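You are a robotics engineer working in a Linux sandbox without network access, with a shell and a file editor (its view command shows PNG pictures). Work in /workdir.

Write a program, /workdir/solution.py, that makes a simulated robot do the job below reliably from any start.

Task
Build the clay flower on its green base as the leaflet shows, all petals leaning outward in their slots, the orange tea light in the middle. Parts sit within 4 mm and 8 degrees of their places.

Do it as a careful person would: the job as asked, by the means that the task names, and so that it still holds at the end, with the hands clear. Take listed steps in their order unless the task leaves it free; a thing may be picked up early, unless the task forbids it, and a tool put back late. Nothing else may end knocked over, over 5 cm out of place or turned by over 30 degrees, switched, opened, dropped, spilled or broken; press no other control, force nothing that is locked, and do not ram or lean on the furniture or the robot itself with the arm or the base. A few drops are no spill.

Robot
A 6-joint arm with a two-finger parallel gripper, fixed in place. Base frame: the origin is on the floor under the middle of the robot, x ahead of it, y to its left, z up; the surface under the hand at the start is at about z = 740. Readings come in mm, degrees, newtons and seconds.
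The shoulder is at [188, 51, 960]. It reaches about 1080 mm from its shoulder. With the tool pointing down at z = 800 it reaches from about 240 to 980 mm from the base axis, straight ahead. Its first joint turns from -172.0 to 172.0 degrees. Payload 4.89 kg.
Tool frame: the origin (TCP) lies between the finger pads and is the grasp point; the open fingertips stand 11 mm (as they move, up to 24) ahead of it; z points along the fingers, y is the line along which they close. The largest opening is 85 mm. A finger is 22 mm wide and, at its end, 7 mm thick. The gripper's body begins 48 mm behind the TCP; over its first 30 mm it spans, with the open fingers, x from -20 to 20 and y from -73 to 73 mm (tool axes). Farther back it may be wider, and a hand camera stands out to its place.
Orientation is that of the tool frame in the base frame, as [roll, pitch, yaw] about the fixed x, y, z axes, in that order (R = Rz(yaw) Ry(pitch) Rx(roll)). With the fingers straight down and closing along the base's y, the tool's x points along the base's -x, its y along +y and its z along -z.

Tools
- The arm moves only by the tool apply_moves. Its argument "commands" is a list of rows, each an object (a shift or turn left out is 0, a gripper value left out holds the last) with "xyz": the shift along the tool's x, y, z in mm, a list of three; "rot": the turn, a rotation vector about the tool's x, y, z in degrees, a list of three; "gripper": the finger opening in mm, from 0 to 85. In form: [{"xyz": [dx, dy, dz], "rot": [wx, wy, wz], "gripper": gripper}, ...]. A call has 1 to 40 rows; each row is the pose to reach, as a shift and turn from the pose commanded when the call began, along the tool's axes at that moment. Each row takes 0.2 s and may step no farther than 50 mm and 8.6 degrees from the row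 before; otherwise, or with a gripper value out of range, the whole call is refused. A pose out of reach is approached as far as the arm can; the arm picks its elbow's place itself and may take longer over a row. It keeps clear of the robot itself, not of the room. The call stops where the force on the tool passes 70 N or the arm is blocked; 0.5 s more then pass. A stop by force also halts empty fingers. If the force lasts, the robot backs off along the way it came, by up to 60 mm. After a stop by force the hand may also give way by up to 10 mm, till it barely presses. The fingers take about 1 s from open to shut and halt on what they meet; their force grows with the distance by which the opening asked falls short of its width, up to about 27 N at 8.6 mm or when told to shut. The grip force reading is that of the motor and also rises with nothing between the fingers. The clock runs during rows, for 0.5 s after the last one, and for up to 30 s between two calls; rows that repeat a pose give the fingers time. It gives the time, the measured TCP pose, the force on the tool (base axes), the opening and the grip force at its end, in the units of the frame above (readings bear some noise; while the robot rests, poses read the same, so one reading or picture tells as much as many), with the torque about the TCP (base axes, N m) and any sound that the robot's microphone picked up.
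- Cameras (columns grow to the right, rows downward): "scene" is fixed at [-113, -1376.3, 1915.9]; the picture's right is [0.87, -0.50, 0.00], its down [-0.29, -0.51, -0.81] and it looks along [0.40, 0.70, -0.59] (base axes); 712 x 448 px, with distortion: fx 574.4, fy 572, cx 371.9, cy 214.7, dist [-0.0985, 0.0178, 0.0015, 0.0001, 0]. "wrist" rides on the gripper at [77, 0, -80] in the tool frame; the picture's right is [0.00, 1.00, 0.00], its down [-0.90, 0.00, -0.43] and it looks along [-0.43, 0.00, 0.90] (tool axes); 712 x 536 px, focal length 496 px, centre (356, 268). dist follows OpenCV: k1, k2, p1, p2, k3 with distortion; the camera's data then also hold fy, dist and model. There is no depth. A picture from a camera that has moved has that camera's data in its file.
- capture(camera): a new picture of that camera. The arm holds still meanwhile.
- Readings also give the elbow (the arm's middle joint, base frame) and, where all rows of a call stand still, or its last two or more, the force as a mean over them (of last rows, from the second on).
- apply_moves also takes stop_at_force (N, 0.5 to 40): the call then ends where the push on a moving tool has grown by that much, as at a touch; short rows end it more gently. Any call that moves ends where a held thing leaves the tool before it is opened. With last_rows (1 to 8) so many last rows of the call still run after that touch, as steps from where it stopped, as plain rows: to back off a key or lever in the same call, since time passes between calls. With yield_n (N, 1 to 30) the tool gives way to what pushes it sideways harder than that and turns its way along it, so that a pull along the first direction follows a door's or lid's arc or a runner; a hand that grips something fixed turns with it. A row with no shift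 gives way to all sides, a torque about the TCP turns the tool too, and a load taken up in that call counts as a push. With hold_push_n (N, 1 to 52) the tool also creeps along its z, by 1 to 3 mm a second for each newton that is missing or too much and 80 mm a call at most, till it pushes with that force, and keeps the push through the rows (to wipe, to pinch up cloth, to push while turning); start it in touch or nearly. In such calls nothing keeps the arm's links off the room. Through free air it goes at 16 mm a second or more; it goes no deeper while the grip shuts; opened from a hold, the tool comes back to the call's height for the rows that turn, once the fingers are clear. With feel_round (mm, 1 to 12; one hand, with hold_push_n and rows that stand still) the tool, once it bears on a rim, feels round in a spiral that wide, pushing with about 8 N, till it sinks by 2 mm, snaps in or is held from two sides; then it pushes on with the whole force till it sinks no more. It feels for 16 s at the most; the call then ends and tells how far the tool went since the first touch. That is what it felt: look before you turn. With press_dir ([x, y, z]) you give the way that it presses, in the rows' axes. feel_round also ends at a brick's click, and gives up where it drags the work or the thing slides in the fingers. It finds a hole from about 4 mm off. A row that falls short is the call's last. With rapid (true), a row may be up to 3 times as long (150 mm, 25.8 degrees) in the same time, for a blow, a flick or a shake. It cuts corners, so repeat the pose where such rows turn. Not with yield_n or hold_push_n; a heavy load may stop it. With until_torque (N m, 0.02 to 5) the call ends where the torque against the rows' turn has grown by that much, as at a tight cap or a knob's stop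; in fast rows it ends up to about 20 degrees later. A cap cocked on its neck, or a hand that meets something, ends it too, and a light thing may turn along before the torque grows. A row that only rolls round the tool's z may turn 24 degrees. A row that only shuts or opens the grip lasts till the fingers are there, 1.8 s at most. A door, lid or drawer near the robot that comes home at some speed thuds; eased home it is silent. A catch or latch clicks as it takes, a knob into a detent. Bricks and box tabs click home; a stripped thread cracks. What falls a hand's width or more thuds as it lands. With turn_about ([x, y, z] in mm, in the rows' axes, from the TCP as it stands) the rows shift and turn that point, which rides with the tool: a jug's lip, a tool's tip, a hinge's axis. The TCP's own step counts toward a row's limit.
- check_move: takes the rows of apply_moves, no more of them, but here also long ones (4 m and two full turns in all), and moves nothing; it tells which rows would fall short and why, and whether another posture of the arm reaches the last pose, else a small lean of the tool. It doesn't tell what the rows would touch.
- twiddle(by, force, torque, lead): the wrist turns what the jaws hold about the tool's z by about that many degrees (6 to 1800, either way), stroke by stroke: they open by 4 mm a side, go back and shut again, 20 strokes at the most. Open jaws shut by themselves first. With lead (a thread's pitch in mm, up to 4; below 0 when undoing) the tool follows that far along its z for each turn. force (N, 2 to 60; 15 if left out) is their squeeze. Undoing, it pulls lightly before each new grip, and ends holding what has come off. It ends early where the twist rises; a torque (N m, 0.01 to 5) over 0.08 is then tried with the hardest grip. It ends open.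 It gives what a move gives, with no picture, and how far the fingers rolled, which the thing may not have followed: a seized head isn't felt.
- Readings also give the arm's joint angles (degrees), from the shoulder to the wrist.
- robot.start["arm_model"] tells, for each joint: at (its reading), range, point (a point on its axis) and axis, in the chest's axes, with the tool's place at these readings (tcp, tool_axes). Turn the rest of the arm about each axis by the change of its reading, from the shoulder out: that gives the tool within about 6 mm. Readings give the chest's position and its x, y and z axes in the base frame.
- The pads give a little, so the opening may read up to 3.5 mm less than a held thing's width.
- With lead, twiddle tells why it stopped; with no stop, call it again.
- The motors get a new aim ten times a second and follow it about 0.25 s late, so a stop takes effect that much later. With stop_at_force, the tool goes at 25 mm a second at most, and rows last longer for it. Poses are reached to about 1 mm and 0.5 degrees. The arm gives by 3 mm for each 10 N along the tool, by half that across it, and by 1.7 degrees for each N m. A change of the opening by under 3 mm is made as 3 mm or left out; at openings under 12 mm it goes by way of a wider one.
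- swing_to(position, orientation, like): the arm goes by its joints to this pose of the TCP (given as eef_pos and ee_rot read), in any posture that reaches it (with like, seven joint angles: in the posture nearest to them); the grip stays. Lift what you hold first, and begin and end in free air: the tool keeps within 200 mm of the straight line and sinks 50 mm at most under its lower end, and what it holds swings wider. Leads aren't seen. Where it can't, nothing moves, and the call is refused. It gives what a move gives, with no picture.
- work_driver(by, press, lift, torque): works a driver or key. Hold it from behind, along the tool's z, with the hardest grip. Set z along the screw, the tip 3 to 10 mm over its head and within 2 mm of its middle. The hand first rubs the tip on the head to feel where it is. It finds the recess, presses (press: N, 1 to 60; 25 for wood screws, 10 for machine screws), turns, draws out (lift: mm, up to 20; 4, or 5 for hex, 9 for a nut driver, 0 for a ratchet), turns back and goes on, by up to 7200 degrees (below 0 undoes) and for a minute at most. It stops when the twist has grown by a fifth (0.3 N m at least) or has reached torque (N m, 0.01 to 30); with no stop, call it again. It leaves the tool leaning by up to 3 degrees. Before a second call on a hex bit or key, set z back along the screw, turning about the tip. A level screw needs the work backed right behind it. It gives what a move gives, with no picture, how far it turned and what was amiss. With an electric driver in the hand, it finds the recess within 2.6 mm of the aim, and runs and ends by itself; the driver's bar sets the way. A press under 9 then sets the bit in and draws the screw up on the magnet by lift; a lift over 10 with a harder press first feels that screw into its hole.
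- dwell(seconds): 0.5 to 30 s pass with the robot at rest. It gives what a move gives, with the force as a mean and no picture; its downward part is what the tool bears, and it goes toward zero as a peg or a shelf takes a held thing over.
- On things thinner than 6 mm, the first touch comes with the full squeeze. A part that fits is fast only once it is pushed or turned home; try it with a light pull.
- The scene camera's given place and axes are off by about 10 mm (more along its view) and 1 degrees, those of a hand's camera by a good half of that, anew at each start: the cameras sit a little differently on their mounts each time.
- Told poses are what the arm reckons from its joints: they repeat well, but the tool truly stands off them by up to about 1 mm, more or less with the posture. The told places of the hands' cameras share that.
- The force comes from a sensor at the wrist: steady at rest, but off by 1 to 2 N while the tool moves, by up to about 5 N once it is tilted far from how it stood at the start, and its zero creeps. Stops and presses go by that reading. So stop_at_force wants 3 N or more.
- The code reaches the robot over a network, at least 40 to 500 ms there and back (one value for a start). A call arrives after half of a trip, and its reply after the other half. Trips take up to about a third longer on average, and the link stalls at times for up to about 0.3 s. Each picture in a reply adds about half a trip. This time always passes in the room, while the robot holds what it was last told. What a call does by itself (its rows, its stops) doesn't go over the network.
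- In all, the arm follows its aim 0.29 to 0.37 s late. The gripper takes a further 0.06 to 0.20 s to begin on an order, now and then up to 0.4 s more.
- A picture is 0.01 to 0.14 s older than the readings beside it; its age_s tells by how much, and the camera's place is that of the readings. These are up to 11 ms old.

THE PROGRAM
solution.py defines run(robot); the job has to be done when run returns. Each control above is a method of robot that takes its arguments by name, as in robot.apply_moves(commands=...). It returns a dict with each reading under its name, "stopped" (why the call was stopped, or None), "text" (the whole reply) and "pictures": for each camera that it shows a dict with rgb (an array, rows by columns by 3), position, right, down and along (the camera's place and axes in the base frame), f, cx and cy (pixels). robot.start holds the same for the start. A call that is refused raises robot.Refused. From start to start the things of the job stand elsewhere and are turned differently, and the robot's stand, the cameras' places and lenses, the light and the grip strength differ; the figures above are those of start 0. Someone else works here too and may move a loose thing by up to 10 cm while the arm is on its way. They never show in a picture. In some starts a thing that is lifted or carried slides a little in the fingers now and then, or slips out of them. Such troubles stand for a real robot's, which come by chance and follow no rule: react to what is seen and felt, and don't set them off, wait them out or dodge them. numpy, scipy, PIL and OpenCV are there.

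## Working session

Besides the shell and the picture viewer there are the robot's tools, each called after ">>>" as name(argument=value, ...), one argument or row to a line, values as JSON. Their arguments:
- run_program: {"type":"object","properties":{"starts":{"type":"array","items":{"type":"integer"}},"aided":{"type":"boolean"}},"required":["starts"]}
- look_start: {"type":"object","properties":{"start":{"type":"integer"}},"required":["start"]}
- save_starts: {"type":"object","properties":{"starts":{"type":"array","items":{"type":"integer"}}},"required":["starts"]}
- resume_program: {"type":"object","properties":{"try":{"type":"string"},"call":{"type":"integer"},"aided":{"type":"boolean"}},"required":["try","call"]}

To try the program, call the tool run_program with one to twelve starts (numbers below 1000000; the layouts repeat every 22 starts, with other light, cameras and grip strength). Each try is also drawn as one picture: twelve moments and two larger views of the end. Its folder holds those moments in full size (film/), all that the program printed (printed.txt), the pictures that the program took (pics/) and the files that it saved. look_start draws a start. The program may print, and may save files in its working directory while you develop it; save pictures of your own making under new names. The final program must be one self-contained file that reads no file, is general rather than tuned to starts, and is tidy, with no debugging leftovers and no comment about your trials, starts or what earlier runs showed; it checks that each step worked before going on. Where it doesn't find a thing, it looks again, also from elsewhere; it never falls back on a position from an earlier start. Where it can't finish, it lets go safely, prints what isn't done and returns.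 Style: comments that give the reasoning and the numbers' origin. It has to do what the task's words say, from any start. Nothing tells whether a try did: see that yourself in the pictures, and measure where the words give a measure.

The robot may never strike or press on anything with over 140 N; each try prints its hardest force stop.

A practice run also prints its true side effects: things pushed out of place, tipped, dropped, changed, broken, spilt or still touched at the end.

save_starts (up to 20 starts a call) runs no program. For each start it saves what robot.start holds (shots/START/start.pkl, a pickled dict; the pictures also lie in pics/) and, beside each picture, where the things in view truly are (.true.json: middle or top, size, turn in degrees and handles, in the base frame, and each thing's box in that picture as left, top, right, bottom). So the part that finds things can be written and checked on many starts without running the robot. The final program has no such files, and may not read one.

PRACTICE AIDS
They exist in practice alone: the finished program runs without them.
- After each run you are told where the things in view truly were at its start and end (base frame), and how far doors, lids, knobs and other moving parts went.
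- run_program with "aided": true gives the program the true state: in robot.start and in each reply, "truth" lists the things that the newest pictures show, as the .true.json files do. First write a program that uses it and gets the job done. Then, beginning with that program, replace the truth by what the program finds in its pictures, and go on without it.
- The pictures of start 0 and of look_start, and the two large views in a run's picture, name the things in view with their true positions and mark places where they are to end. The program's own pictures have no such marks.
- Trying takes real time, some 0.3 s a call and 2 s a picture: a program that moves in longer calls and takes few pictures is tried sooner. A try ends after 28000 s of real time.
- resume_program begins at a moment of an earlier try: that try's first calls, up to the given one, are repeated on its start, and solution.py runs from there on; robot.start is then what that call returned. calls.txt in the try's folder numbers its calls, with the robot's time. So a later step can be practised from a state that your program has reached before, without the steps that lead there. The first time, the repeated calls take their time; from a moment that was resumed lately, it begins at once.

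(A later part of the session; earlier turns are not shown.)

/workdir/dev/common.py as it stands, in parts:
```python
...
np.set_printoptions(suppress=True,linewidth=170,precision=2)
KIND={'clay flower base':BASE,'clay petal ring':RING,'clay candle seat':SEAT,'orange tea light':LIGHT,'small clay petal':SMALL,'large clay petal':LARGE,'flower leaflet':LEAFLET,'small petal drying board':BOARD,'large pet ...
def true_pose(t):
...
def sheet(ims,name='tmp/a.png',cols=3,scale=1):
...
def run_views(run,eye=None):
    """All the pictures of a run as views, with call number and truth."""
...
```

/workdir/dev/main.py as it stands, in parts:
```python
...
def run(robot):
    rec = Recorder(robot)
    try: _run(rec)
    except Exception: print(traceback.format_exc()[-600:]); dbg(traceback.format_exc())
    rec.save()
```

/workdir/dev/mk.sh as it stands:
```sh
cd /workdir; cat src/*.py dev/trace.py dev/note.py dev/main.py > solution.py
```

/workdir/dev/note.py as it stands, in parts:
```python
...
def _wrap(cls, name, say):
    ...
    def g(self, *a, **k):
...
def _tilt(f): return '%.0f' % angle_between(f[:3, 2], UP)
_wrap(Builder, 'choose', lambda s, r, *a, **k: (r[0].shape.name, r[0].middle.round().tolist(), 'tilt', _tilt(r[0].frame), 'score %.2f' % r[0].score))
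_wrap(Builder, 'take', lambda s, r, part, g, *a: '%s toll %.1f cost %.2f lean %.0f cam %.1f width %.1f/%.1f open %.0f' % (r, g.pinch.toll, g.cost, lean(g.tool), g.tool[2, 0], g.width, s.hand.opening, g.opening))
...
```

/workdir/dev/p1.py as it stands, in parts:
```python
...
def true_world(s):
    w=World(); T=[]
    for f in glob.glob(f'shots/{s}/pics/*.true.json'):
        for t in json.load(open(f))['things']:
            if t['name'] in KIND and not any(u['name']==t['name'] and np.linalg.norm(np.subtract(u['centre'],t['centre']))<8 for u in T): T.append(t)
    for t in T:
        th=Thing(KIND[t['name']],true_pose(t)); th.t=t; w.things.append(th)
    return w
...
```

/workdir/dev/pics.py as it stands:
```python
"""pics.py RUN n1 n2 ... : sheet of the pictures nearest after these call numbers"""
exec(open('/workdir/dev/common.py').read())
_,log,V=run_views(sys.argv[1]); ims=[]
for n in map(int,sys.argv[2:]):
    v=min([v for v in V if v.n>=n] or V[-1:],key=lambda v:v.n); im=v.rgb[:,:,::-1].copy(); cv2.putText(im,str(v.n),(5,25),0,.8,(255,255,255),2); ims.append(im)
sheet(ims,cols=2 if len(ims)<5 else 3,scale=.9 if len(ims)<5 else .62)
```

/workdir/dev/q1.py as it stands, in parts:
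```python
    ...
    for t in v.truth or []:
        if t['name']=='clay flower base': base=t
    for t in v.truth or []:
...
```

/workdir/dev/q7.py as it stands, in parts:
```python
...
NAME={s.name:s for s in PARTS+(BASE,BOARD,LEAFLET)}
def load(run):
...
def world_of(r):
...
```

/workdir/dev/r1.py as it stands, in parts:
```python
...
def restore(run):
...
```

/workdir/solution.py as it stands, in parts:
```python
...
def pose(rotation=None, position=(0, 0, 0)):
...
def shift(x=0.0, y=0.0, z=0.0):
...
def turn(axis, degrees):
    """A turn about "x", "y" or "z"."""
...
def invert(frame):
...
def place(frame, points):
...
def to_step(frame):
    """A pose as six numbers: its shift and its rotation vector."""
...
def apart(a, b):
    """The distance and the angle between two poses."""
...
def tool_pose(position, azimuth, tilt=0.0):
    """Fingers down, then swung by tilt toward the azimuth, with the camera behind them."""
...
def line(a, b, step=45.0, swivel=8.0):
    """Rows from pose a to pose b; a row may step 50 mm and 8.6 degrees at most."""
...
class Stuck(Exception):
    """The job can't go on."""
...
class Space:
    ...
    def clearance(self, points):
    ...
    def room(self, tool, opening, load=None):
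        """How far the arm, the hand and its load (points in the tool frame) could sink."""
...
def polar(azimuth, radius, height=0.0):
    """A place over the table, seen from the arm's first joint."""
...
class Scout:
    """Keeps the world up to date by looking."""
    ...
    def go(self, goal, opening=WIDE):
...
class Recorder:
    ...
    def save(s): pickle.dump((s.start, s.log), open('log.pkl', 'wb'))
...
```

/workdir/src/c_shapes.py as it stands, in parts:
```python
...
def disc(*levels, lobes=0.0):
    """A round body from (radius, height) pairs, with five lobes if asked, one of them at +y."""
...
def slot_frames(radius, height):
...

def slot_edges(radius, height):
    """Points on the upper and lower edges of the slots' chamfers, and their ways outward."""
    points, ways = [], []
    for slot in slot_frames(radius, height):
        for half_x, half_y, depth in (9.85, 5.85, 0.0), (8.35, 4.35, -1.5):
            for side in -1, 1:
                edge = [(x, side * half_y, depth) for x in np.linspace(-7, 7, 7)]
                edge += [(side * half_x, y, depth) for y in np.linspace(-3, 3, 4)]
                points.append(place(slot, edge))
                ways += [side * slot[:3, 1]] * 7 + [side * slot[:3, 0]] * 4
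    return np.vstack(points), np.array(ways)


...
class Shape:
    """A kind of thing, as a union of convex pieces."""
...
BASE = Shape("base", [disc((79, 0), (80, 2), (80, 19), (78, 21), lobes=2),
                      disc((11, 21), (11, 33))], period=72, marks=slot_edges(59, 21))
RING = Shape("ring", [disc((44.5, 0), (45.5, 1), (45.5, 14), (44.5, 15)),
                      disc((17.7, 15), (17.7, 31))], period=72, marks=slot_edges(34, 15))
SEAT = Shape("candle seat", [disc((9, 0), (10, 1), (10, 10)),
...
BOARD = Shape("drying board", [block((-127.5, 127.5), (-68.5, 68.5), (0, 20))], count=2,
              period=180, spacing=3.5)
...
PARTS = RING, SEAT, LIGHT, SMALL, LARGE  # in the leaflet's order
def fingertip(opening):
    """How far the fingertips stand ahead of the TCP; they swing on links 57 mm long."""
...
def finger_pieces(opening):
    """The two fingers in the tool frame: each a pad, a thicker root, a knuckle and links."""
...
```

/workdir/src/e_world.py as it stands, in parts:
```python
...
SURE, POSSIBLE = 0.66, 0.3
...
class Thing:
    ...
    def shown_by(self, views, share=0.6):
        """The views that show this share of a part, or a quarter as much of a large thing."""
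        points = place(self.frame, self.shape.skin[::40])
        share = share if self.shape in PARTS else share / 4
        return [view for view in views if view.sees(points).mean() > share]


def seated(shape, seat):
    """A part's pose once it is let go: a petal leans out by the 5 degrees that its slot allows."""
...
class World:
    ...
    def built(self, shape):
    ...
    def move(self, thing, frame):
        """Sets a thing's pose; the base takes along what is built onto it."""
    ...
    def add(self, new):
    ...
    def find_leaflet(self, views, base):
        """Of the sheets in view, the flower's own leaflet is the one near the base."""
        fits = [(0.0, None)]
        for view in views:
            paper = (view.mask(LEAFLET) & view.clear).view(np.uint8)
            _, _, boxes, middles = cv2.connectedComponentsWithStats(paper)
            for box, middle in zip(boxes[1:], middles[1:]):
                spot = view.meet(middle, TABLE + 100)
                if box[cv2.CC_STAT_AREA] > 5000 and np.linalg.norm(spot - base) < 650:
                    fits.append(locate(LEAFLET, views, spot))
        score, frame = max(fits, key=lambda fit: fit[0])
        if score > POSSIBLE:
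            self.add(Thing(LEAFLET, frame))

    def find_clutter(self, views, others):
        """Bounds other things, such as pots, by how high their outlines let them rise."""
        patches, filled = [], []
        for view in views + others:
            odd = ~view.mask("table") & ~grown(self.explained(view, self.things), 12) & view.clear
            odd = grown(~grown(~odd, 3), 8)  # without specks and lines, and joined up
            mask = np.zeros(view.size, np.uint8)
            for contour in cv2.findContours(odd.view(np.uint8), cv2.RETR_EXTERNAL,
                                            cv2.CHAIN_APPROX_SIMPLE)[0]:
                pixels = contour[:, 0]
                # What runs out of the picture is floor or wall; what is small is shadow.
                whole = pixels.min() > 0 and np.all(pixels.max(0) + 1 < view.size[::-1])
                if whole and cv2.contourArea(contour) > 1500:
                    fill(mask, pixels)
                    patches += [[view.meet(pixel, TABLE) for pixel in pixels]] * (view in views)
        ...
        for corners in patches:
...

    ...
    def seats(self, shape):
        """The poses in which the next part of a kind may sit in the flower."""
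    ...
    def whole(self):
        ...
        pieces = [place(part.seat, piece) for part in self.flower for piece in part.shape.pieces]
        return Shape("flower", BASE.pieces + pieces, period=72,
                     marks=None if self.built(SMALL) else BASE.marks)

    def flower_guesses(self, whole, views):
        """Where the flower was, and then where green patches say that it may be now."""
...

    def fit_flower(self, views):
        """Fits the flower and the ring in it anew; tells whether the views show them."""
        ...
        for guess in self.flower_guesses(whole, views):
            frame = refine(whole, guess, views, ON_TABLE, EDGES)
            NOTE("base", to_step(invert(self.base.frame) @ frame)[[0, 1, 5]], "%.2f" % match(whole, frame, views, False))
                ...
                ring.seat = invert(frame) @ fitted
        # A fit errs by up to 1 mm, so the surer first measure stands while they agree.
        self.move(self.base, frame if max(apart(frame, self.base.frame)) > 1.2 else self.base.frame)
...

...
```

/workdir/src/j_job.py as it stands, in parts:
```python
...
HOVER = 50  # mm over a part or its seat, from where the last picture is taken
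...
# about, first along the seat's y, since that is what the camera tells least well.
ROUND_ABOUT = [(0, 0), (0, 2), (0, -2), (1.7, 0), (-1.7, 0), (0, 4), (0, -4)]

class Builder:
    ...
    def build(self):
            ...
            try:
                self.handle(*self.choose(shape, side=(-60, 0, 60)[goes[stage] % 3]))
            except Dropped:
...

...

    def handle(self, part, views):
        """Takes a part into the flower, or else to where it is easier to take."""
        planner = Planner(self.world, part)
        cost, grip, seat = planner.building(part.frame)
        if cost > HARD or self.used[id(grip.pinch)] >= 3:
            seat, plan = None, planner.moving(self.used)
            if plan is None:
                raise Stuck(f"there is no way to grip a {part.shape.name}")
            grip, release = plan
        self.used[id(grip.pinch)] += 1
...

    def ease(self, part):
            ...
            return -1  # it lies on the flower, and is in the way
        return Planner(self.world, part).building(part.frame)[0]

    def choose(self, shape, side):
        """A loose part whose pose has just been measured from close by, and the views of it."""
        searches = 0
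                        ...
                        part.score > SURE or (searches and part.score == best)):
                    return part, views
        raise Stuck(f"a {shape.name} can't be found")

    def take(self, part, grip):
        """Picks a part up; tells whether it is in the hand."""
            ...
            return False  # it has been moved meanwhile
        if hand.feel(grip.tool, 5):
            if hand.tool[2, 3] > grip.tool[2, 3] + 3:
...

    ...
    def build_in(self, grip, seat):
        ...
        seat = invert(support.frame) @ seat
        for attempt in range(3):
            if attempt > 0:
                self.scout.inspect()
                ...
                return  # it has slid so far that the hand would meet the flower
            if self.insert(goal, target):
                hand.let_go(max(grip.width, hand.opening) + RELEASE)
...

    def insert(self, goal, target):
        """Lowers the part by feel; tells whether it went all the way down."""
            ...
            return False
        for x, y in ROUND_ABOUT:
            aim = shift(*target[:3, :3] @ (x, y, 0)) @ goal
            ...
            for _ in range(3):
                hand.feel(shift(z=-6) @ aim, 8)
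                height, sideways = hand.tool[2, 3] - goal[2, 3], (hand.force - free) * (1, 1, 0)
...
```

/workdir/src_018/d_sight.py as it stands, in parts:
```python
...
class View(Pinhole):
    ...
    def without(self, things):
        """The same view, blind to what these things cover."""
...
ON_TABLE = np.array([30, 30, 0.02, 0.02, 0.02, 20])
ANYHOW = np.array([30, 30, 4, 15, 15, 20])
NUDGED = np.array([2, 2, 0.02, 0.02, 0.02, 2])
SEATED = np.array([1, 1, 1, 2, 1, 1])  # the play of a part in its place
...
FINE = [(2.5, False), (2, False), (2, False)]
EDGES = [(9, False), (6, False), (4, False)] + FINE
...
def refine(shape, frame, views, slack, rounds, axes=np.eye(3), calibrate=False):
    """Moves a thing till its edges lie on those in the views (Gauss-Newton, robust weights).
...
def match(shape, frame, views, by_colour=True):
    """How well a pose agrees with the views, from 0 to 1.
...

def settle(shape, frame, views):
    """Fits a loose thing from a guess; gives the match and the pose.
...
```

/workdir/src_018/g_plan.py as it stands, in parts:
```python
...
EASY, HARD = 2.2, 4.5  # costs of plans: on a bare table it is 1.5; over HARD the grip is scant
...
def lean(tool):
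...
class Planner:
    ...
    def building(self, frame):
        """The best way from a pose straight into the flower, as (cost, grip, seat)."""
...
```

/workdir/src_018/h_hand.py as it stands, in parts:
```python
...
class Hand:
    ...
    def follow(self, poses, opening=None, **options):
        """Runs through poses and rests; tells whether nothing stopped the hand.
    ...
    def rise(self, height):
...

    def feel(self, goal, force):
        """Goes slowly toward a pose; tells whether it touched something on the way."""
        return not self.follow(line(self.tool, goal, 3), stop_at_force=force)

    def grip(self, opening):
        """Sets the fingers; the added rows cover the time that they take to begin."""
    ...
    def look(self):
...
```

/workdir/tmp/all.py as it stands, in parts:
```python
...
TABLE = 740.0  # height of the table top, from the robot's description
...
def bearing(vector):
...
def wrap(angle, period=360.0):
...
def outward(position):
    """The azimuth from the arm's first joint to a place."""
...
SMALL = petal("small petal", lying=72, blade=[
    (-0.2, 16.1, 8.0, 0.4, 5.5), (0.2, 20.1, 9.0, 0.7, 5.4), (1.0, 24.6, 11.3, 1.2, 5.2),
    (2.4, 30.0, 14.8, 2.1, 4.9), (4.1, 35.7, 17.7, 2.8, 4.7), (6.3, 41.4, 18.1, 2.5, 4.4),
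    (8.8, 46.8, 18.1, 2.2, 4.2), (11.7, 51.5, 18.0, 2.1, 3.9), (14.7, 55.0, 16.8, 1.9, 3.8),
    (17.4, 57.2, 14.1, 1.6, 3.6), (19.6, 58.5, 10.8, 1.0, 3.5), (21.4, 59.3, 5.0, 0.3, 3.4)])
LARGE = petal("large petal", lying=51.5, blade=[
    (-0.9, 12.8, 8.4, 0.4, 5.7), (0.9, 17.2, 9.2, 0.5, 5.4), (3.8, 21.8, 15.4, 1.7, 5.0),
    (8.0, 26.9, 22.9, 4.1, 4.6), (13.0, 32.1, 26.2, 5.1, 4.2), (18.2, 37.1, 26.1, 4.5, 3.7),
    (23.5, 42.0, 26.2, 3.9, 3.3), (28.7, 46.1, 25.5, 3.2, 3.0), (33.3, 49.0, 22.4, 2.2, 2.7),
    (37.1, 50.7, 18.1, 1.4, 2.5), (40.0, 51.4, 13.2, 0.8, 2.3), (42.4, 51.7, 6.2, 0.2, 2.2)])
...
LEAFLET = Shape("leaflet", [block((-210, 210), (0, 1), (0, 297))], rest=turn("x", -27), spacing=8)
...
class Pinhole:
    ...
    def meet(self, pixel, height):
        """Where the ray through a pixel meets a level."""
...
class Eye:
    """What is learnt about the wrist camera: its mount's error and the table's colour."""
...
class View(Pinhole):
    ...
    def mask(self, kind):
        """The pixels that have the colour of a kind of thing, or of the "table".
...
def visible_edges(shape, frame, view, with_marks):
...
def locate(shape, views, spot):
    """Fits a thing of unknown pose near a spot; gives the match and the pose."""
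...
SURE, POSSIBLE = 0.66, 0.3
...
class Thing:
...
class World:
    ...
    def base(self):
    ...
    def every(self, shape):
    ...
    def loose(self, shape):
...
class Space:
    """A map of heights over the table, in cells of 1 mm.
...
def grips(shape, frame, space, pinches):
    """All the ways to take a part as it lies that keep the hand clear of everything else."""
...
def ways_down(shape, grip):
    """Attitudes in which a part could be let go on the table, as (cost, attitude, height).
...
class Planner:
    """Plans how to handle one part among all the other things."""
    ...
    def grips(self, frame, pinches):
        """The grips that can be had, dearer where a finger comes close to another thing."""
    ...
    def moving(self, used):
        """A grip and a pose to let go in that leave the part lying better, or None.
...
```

View /workdir/tmp/a.png

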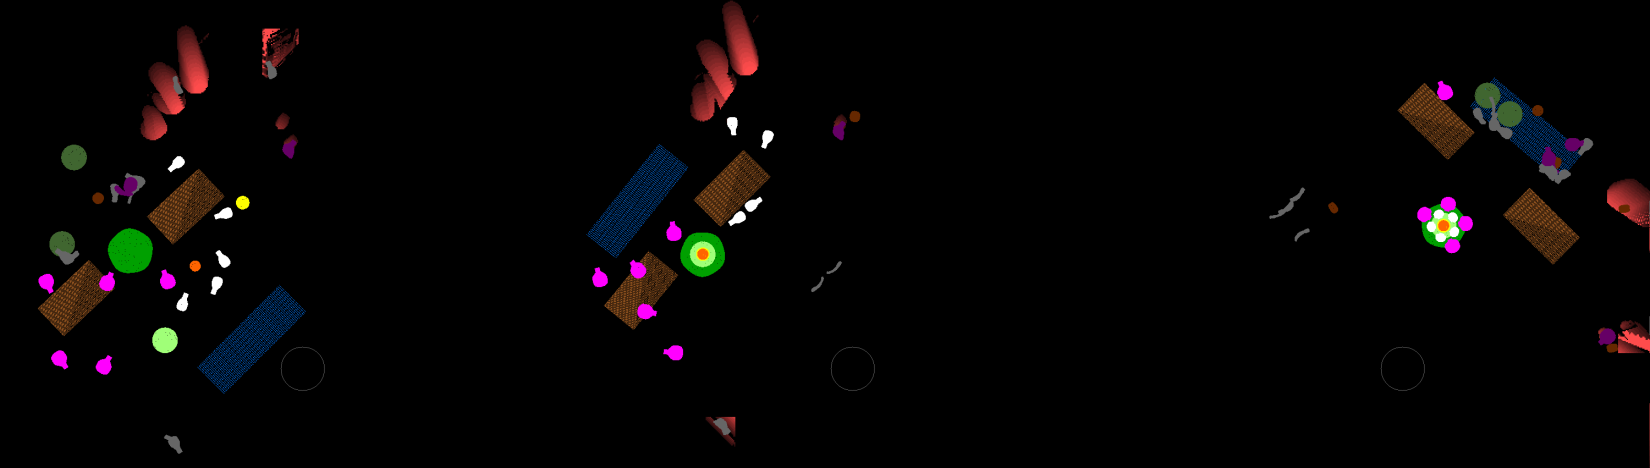

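```bash
cd /workdir && cat > dev/r3.py <<'E'
exec(open('/workdir/dev/r1.py').read().split("if __name__")[0])
run=sys.argv[1]; w,D=restore(run); eye=Eye(); eye.error=D['err']; eye.tints=D['tints']
_,log,V=run_views(run,eye); ims=[]
for v in V[1:10]:
    im=v.rgb[:,:,::-1].copy(); m=v.mask(LEAFLET); im[m&~cv2.erode(m.view(np.uint8),np.ones((5,5))).view(bool)]=(255,0,0); ims.append(im)
sheet(ims,cols=3,scale=.6)
print(w.every(LEAFLET)[0].middle)
E
python3 dev/r3.py 019_start13
```

```text
[165.64 184.56 872.54]
```

View /workdir/tmp/a.png

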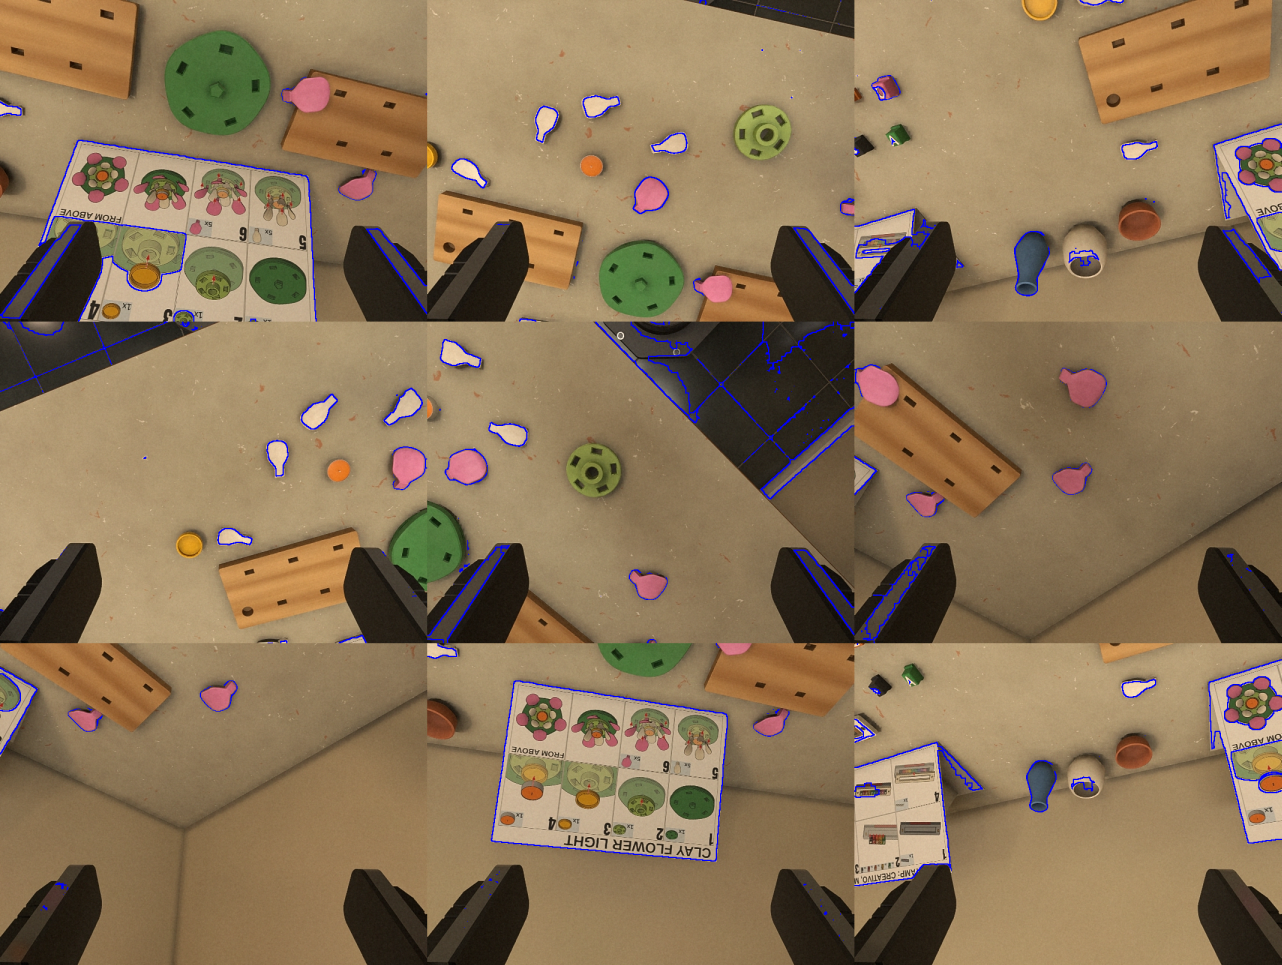

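```bash
cd /workdir && cat > dev/r4.py <<'E'
exec(open('/workdir/dev/r1.py').read().split("if __name__")[0])
run=sys.argv[1]; w,D=restore(run); eye=Eye(); eye.error=D['err']; eye.tints=D['tints']
_,log,V=run_views(run,eye); views=V[1:10]; base=w.base.middle
for view in views:
    paper = (view.mask(LEAFLET) & view.clear).view(np.uint8)
    _, _, boxes, middles = cv2.connectedComponentsWithStats(paper)
    for box, middle in zip(boxes[1:], middles[1:]):
        spot = view.meet(middle, TABLE + 100)
        if box[cv2.CC_STAT_AREA] > 5000 and np.linalg.norm(spot - base) < 650:
            sc,f=locate(LEAFLET, views, spot); print(view.n,box[4],spot,'%.2f'%sc,Thing(LEAFLET,f).middle,'%.0f'%bearing(f[:3,0]),[len(visible_edges(LEAFLET,f,v,False)[0]) for v in views])
E
python3 dev/r4.py 019_start13; cat > dev/r5.py <<'E'
exec(open('/workdir/dev/r1.py').read().split("if __name__")[0])
import json
for s in range(22):
    T=[t for f in glob.glob(f'shots/{s}/pics/*.true.json') for t in (lambda j:j if isinstance(j,list) else j.get('things',[]))(json.load(open(f)))]
    b=[t for t in T if t['name']=='clay flower base']; l=[t for t in T if t['name']=='flower leaflet']
    if b and l: d=np.subtract(l[0]['centre'],b[0]['centre'])[:2]; print(s,np.linalg.norm(d).round(),'dir rel',wrap(bearing(d)-outward(b[0]['centre'])).round(),'yaw rel',wrap(l[0]['yaw']+90-outward(b[0]['centre'])).round(),end=' | ')
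E
python3 dev/r5.py
```

```text
5 92742 [636.06 798.16 840.  ] 0.64 [638.92 768.19 872.54] -43 [292, 17, 125, 16, 0, 48, 84, 418, 169]
11 9308 [743.13 593.5  840.  ] 0.64 [638.92 768.19 872.54] -43 [292, 17, 125, 16, 0, 48, 84, 418, 169]
16 9435 [ 59.77 342.02 840.  ] 0.66 [165.64 184.56 872.54] -45 [0, 0, 0, 0, 124, 0, 0, 0, 0]
25 96175 [683.19 796.98 840.  ] 0.64 [638.93 768.19 872.54] -43 [292, 17, 125, 16, 0, 48, 84, 418, 169]
28 16987 [780.9  683.65 840.  ] 0.64 [638.92 768.19 872.54] -43 [292, 17, 125, 16, 0, 48, 84, 418, 169]
```

```bash
cd /workdir && python3 dev/pics.py 019_start7 130 133 && cp tmp/a.png tmp/b.png && python3 dev/pics.py 019_start19 417 420 && python3 -c "
import cv2,numpy as np
cv2.imwrite('tmp/a.png',np.vstack([cv2.imread('tmp/b.png'),cv2.imread('tmp/a.png')]))"; cat > dev/r6.py <<'E'
exec(open('/workdir/dev/r1.py').read().split("if __name__")[0])
for run,shape in (('019_start7',SMALL),('019_start19',LARGE)):
    w,D=restore(run)
    for p in w.loose(shape):
        if p.score<SURE: continue
        P=Planner(w,p); G=list(P.grips(p.frame,shape.pinches))
        print(run,p.middle,collections.Counter([id(x) for x in shape.pinches].index(id(g.pinch)) for g in G),'ways',sum(len(list(ways_down(shape,g))) for g in G),P.moving(collections.Counter()) is not None)
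        if not G:
            free=Space(World(),2); print('   without things',len(list(grips(shape,p.frame,free,shape.pinches))),end=' '); free.fence=w.fence; print('fence',len(list(grips(shape,p.frame,free,shape.pinches))))
E
python3 dev/r6.py
```

```text
019_start7 [603.25 420.21 744.07] Counter() ways 0 False
   without things 160 fence 160
019_start7 [658.68 358.69 744.07] Counter({1: 26}) ways 168 True
019_start7 [893.11 312.3  744.07] Counter({0: 22, 7: 16, 1: 11, 4: 11}) ways 334 True
019_start7 [941.31 435.37 743.87] Counter({1: 5}) ways 46 True
019_start19 [1071.79 -150.87  743.49] Counter() ways 0 False
   without things 22 fence 22
```

View /workdir/tmp/a.png

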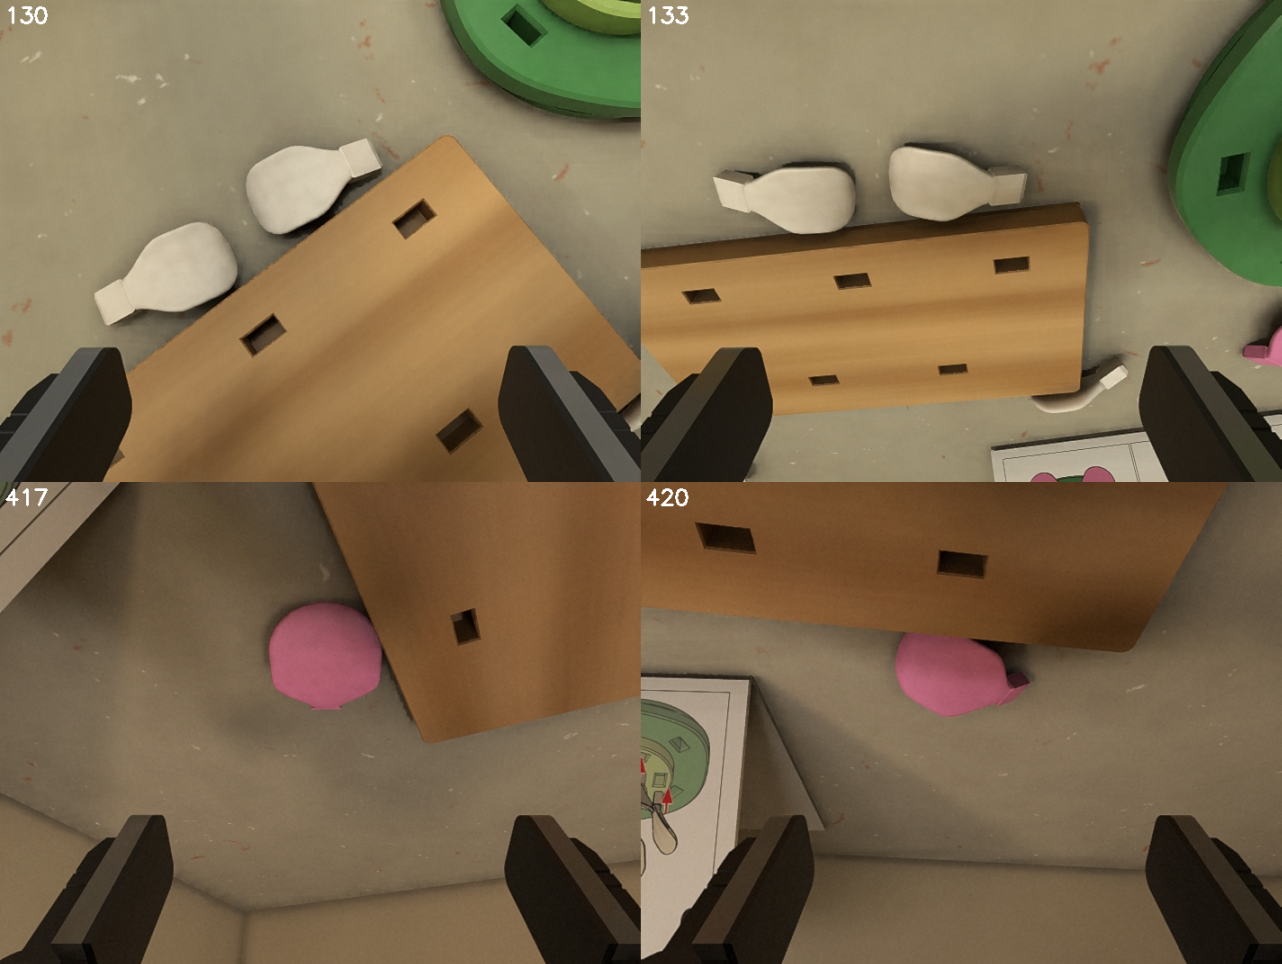

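```bash
cd /workdir && sed -i '/^_a=Builder.aim/,/^Builder.aim=_aim/d' dev/q6.py && (python3 dev/q6.py 019_start16 & python3 dev/q6.py 019_start19; wait) 2>&1 | tail -3
python3 - <<'E'
def sub(path,old,new,count=1):
    s=open(path).read()
    assert s.count(old)>=1,(path,old)
    open(path,'w').write(s.replace(old,new) if count==0 else s.replace(old,new,count))
sub('src/c_shapes.py','''def slot_edges(radius, height):
    """Points on the upper and lower edges of the slots' chamfers, and their ways outward."""
    points, ways = [], []
    for slot in slot_frames(radius, height):''','''def slot_edges(slots):
    """Points on the upper and lower edges of the slots' chamfers, and their ways outward."""
    points, ways = [], []
    for slot in slots:''')
sub('src/c_shapes.py','''    return np.vstack(points), np.array(ways)''','''    return (np.vstack(points), np.array(ways)) if slots else None''')
sub('src/c_shapes.py','slot_edges(59, 21)','slot_edges(slot_frames(59, 21))')
sub('src/c_shapes.py','slot_edges(34, 15)','slot_edges(slot_frames(34, 15))')
sub('src/d_sight.py','NUDGED = np.array([2, 2, 0.02, 0.02, 0.02, 2])','SHIFTED = np.array([2, 2, 0.02, 0.02, 0.02, 0.02])')
sub('src/d_sight.py','''def settle(shape, frame, views):''','''def fit_slotted(shape, frame, views):
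    """Fits a round thing closely; gives the match and the pose.

    One edge of a slot's chamfer is easily taken for the other, so it is tried at several turns.
    """
    frame = refine(shape, frame, views, ON_TABLE, EDGES)
    fits = [refine(shape, frame @ turn("z", angle), views, ON_TABLE, FINE)
            for angle in (0, -1.5, 1.5, -3, 3)]
    return max(((match(shape, fit, views, False), fit) for fit in fits), key=lambda fit: fit[0])


def settle(shape, frame, views):''')
s=open('src/e_world.py').read()
a=s.index('        return Shape("flower"'); b=s.index('    def flower_guesses')
s=s[:a]+'''        slots = [invert(self.base.frame) @ seat @ shift(z=14) for seat in self.seats(LARGE)]
        return Shape("flower", BASE.pieces + pieces, period=72, marks=slot_edges(slots))

'''+s[b:]
a=s.index('            frame = refine(whole, guess'); b=s.index('        # A fit errs by')
s=s[:a]+'''            score, frame = fit_slotted(whole, guess, views)
            NOTE("base", to_step(invert(self.base.frame) @ frame)[[0, 1, 5]], "%.2f" % score)
            if score > 0.55:  # 0.3 by chance, 0.7 and more if right
                break
        else:
            return False
        if self.built(RING) and self.seats(SMALL):  # the ring has play on its peg
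            ring, *others = self.flower
            others = [Thing(part.shape, frame @ part.seat) for part in others]
            score, fitted = fit_slotted(RING, frame @ ring.seat,
                                        [view.without(others) for view in views])
            NOTE("ring", to_step(invert(frame) @ fitted)[[0, 1, 5]], "%.2f" % score)
            if score > 0.7:
                ring.seat = invert(frame) @ fitted
'''+s[b:]
a=s.index('        fits = [(0.0, None)]'); b=s.index('    def find_clutter')
s=s[:a]+'''        sheets = []
        for view in views:
            paper = (view.mask(LEAFLET) & view.clear).view(np.uint8)
            _, _, boxes, middles = cv2.connectedComponentsWithStats(paper)
            for box, middle in zip(boxes[1:], middles[1:]):
                spot = view.meet(middle, TABLE + 100)
                if box[cv2.CC_STAT_AREA] > 5000 and np.linalg.norm(spot - base) < 650:
                    score, frame = locate(LEAFLET, views, spot)
                    # A single edge, such as the table's, would fit a sheet that is hardly in view.
                    if score > POSSIBLE and Thing(LEAFLET, frame).shown_by(views, 0.6):
                        sheets.append((score - np.linalg.norm(frame[:3, 3] - base) / 1000, frame))
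        if sheets:
            self.add(Thing(LEAFLET, max(sheets, key=lambda sheet: sheet[0])[1]))

'''+s[b:]
s=s.replace('''        share = share if self.shape in PARTS else share / 4
''','''        share /= 4 if self.shape in (BASE, BOARD) else 1
''').replace('"""The views that show this share of a part, or a quarter as much of a large thing."""','"""The views that show this share of a thing, or a quarter as much of a base or board."""')
open('src/e_world.py','w').write(s)

sub('src/h_hand.py','''    def feel(self, goal, force):
        """Goes slowly toward a pose; tells whether it touched something on the way."""
        return not self.follow(line(self.tool, goal, 3), stop_at_force=force)
''','''    def feel(self, goal, force, step=3.0):
        """Goes slowly toward a pose; tells whether it touched something on the way.

        A stop takes effect 1.5 rows late, which adds 5 N for each mm of step.
        """
        return not self.follow(line(self.tool, goal, step), stop_at_force=force)
''')
open('src/g_plan.py','a').write('''
    def dragging(self):
        """Two poses between which shut fingertips drag the part to where it can be gripped."""
        points = place(self.part.frame, self.shape.skin)
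        centre = points.mean(0)
        over = points[np.linalg.norm((points - centre)[:, :2], axis=1) < 5]
        top = np.r_[centre[:2], over[:, 2].max()]
        ways = []
        for way in disc((25, 0), (50, 0))[::5]:
            if min(self.tight.clearance(points + way * share) for share in (0.4, 0.7, 1)) > -2:
                costs = [grip.cost for grip in self.grips(shift(*way) @ self.part.frame,
                                                          self.shape.pinches)]
                ways += [(min(costs) + np.linalg.norm(way) / 100, way)] if costs else []
        tools = []
        for azimuth, tilt in itertools.product(range(0, 360, 15), range(0, 60, 10)):
            tool = tool_pose(top, azimuth, tilt) @ shift(11 * (tilt > 0), 0, -fingertip(0))
            tools.append(tool)
        for _, way in sorted(ways, key=lambda pair: pair[0]):
            for tool in sorted(tools, key=strain):
                if min(self.tight.room(shift(*way * share) @ tool, 0) for share in (0, 0.5, 1)) > 3:
                    return tool, shift(*way) @ tool
        return None
''')
sub('src/g_plan.py','''        tools = []
        for azimuth, tilt in itertools.product(range(0, 360, 15), range(0, 60, 10)):
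            tool = tool_pose(top, azimuth, tilt) @ shift(11 * (tilt > 0), 0, -fingertip(0))
            tools.append(tool)
''','''        # A leaning hand touches with the lower edge of its fingertips.
        tools = [tool_pose(top, azimuth, tilt) @ shift(-11 * (tilt > 0), 0, -fingertip(0))
                 for azimuth in range(0, 360, 15) for tilt in range(0, 60, 10)]
''')
s=open('src/j_job.py').read()
s=s.replace('''            if plan is None:
                raise Stuck(f"there is no way to grip a {part.shape.name}")
''','''            if plan is None:
                return self.drag(part, planner.dragging())
''')
s=s.replace('''        return Planner(self.world, part).building(part.frame)[0]
''','''        planner = Planner(self.world, part)
        cost = planner.building(part.frame)[0]
        return cost if cost <= HARD else HARD + min(
            (grip.cost for grip in planner.grips(part.frame, part.shape.pinches)), default=np.inf)
''')
a=s.index('    def take(self'); b=s.index('        if hand.feel(grip.tool, 5)')
s=s[:a]+'''    def approach(self, part, tool, opening):
        """Brings the hand over a pose; tells whether the part still lies there."""
        if not self.scout.go(shift(z=HOVER) @ tool, opening):
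            return False
        views = [self.hand.look()]
        frame = refine(part.shape, part.frame, views, SHIFTED, EDGES[1:])
        NOTE("before", to_step(invert(part.frame) @ frame)[:3], "%.2f" % match(part.shape, frame, views, False))
        return match(part.shape, frame, views, False) > 0.4  # 0.2 by chance

    def drag(self, part, plan):
        """Draws a part out of a corner under the shut fingertips."""
        if plan is None:
            raise Stuck(f"there is no way to grip a {part.shape.name}")
        hand, (start, end) = self.hand, plan
        if not self.approach(part, start, 0):
            return
        if not hand.feel(shift(z=5) @ start, 4) and hand.feel(shift(z=-6) @ start, 3, step=1):
            way = end[:3, 3] - start[:3, 3]
            NOTE("ALERT drag", way, hand.tool[:3, 3] - start[:3, 3], lean(start))
            hand.follow(line(hand.tool, shift(*way) @ hand.tool, 3), hold_push_n=4,
                        press_dir=(-hand.tool[2, :3]).tolist())
            NOTE("ALERT dragged", hand.tool[:3, 3] - start[:3, 3], hand.force)
            part.frame = shift(*way) @ part.frame
        hand.rise(HOVER)

    def take(self, part, grip):
        """Picks a part up; tells whether it is in the hand."""
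        hand, shape = self.hand, part.shape
        if not self.approach(part, grip.tool, grip.opening):
            return False
'''+s[b:]
s=s.replace('NUDGED','SHIFTED')
s=s.replace('''        for attempt in range(3):
            if attempt > 0:''','''        for attempt, offsets in enumerate(ROUND_ABOUT):
            if attempt > 0:''')
s=s.replace('self.insert(goal, target)','self.insert(goal, target, offsets)').replace('def insert(self, goal, target):','def insert(self, goal, target, offsets):').replace('for x, y in ROUND_ABOUT:','for x, y in offsets:')
s=s.replace('ROUND_ABOUT = [(0, 0), (0, 2), (0, -2), (1.7, 0), (-1.7, 0), (0, 4), (0, -4)]','''ROUND_ABOUT = [[(0, 0), (0, 2), (0, -2)], [(0, 0), (1.7, 0), (-1.7, 0)], [(0, 0), (0, 4), (0, -4)]]''')
s=s.replace('hand.feel(shift(z=-6) @ aim, 8)','hand.feel(shift(z=-6) @ aim, 7, step=1.2)')
s=s.replace('self.handle(*self.choose(','self.handle(self.choose(').replace('def handle(self, part, views):','def handle(self, part):').replace('return part, views','return part').replace('''has just been measured from close by, and the views of it."""''','''has just been measured from close by."""''')
open('src/j_job.py','w').write(s)

s=open('dev/note.py').read()
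s=s.replace("(r[0].shape.name, r[0].middle.round().tolist(), 'tilt', _tilt(r[0].frame), 'score %.2f' % r[0].score)","(r.shape.name, r.middle.round().tolist(), 'tilt', _tilt(r.frame), 'score %.2f' % r.score)")
s+='''_wrap(Builder, 'drag', lambda s, r, *a: '')
STATES = {}
def _state(b):
    w = b.world
    return dict(things=[(t.shape.name, t.frame.copy(), None if t.seat is None else t.seat.copy(), t.score) for t in w.things], clutter=list(w.clutter), tabletop=w.tabletop, fence=w.fence,
                tool=b.hand.tool, joints=b.hand.joints, err=b.hand.eye.error, tints=b.hand.eye.tints, cells=b.scout.cells, asked=b.hand.asked)
def _snap(cls, name):
    f = getattr(cls, name)
    def g(self, *a, **k):
        rec = self.hand.robot; STATES[(name, getattr(rec, 'n', None) or len(rec.log))] = _state(self); return f(self, *a, **k)
    setattr(cls, name, g)
_snap(Builder, 'choose'); _snap(Builder, 'handle')
'''
open('dev/note.py','w').write(s)
sub('dev/main.py',"    rec.save()","    rec.save(); pickle.dump(STATES, open('states.pkl', 'wb'))")
open('dev/mkresume.py','w').write('''"""mkresume.py RUN CALL : a dev build that goes on from a stored state"""
import sys,pickle,os,base64,zlib,numpy as np
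run,n=sys.argv[1],int(sys.argv[2])
p=f'/workdir/runs/{run}/states.pkl'
if os.path.exists(p):
    S=pickle.load(open(p,'rb')); k=max((k for k in S if k[1]<=n),key=lambda k:k[1]); print('state',k); D=S[k]
else: D=pickle.load(open(f'/workdir/tmp/w_{run}.pkl','rb'))
os.system('sh /workdir/dev/mk.sh')
open('/workdir/solution.py','a').write("""
import base64, zlib
_D = pickle.loads(zlib.decompress(base64.b64decode(%r)))
def _survey(self):
    w, D = self.world, _D; NAME = {s.name: s for s in PARTS + (BASE, BOARD, LEAFLET)}
    w.clutter, w.tabletop, w.fence = D['clutter'], D['tabletop'], D['fence']
    for n, f, seat, sc in D['things']:
        t = Thing(NAME[n], f, sc); t.seat = seat; w.things.append(t)
    self.hand.eye.error, self.hand.eye.tints = D['err'], D['tints']; self.hand.asked = D.get('asked', 85)
    self.cells = D.get('cells') or [polar(outward(w.base.middle) + s, r) for s in (-32, 0, 32) for r in (460, 820)]
Scout.survey = _survey
""" % base64.b64encode(zlib.compress(pickle.dumps(D))))
''')
E
cat > dev/q10.py <<'E'
exec(open('/workdir/dev/q7.py').read().split("if __name__")[0])
def NOTE(*a): print(*a,end=' ')
for run in sys.argv[1:]:
    rec,V=load(run); B0=world_of(rec[0]).base.frame; print(run); rs=None
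    for r in rec:
        if r['kind']!='inspect': continue
        w=world_of(r); views=[V[n] for n in r['ns']]
        if len(w.flower)<3: continue
        rs=w.built(RING)[0].seat if rs is None else rs
        for p in w.built(LARGE): p.seat=min([seated(LARGE,s) for s in slot_frames(59,7)],key=lambda s:apart(s,p.seat)[0])
        for p in w.built(SMALL): p.seat=min([seated(SMALL,rs@s) for s in slot_frames(34,0)],key=lambda s:apart(s,p.seat)[0])
        w.built(RING)[0].seat=rs
        w.move(w.base,B0@shift(1,-1)@turn('z',-2)); t=time.time(); print(len(w.flower),end=' '); w.fit_flower(views); print('%.1fs'%(time.time()-t))
E
python3 dev/q10.py 019_start16 019_start19 018_start6 | tr -s ' '; python3 -c "
exec(open('/workdir/dev/common.py').read())
T=tool_pose((0,0,0),0,30)@shift(-11,0,-fingertip(0)); p=place(T,np.vstack(finger_pieces(0))); print(p[p[:,2].argmin()])"
```

```text
019_start16
3 base [-0.99 1.67 2.03] 0.78 ring [ 0.11 0.2 107.87] 0.84 0.5s
4 base [-0.93 1.25 2. ] 0.81 ring [ 0.26 0.27 107.87] 0.85 0.6s
5 base [-0.85 1.62 2.05] 0.77 ring [ 0.32 -0.17 110.15] 0.83 0.6s
6 base [-0.85 1.52 2.06] 0.69 ring [ 0.29 -0.24 110.42] 0.83 0.7s
7 base [-1.06 1.44 4.8 ] 0.66 ring [ 0.79 -0.17 107.69] 0.82 0.7s
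8 base [-1.02 0.95 2.55] 0.66 0.7s
8 base [-0.9 0.47 2.73] 0.52 base [ -0.89 0.46 -69.25] 0.54 base [ -0.89 0.46 -69.25] 0.54 base [ -0.89 0.46 -69.25] 0.54 base [ -0.89 0.46 -69.25] 0.54 14.1s
8 base [-0.81 0.39 5.15] 0.64 0.6s
8 base [-0.49 -1.86 2.97] 0.52 base [-0.49 -1.86 2.96] 0.52 base [-0.49 -1.86 2.96] 0.52 base [-0.49 -1.86 2.96] 0.52 base [-0.49 -1.86 2.96] 0.52 13.9s
8 base [-0.62 -2.54 2.74] 0.56 0.5s
8 base [-0.79 -2.54 2.83] 0.57 0.6s
8 base [-0.81 -2.22 2.8 ] 0.66 0.6s
019_start19
3 base [-1.11 0.78 1.97] 0.85 ring [ 0.68 -0.2 36.12] 0.86 0.5s
4 base [-0.88 0.91 1.87] 0.87 ring [ 0.62 -0.19 36.27] 0.86 0.6s
5 base [-0.95 0.93 1.93] 0.81 ring [ 0.48 -0.27 34.54] 0.86 0.6s
6 base [-0.87 0.75 1.94] 0.79 ring [ 0.43 0.06 34.97] 0.88 0.6s
7 base [-1.12 0.92 1.94] 0.73 ring [ 0.46 0.04 32.85] 0.87 0.7s
8 base [-0.91 0.78 1.93] 0.71 0.6s
9 base [-0.65 -0.6 0.56] 0.73 0.6s
10 base [-0.58 -0.77 0.82] 0.72 0.7s
11 base [-0.37 -0.71 0.63] 0.74 0.8s
12 base [-0.83 -0.45 0.51] 0.76 0.8s
018_start6
3 base [-1.09 1.19 1.88] 0.76 ring [ -0.12 -0.01 -35.95] 0.81 0.5s
4 base [-1.29 0.94 1.98] 0.77 ring [ 0.1 0.12 -36.21] 0.81 0.5s
5 base [-0.99 1.12 2.08] 0.73 ring [ 0.72 -0.47 -36.63] 0.82 0.5s
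6 base [-1.13 1.07 1.99] 0.74 ring [ 0.4 -0.3 -36.69] 0.82 0.6s
7 base [-1.07 1.14 1.97] 0.71 ring [ 0.45 -0.26 -37.13] 0.83 0.7s
8 base [-1.09 1.06 1.9 ] 0.74 0.6s
9 base [-1.21 1.05 2.26] 0.73 0.6s
10 base [-1.07 1.34 2.04] 0.77 0.7s
11 base [-1.18 1.23 2.08] 0.76 0.7s
12 base [-1.2 1.32 2.01] 0.77 0.7s
12 base [-1.17 1.31 2.01] 0.66 0.8s
13 base [-0.97 1.41 2.01] 0.78 0.9s
[0. 0. 0.]
```

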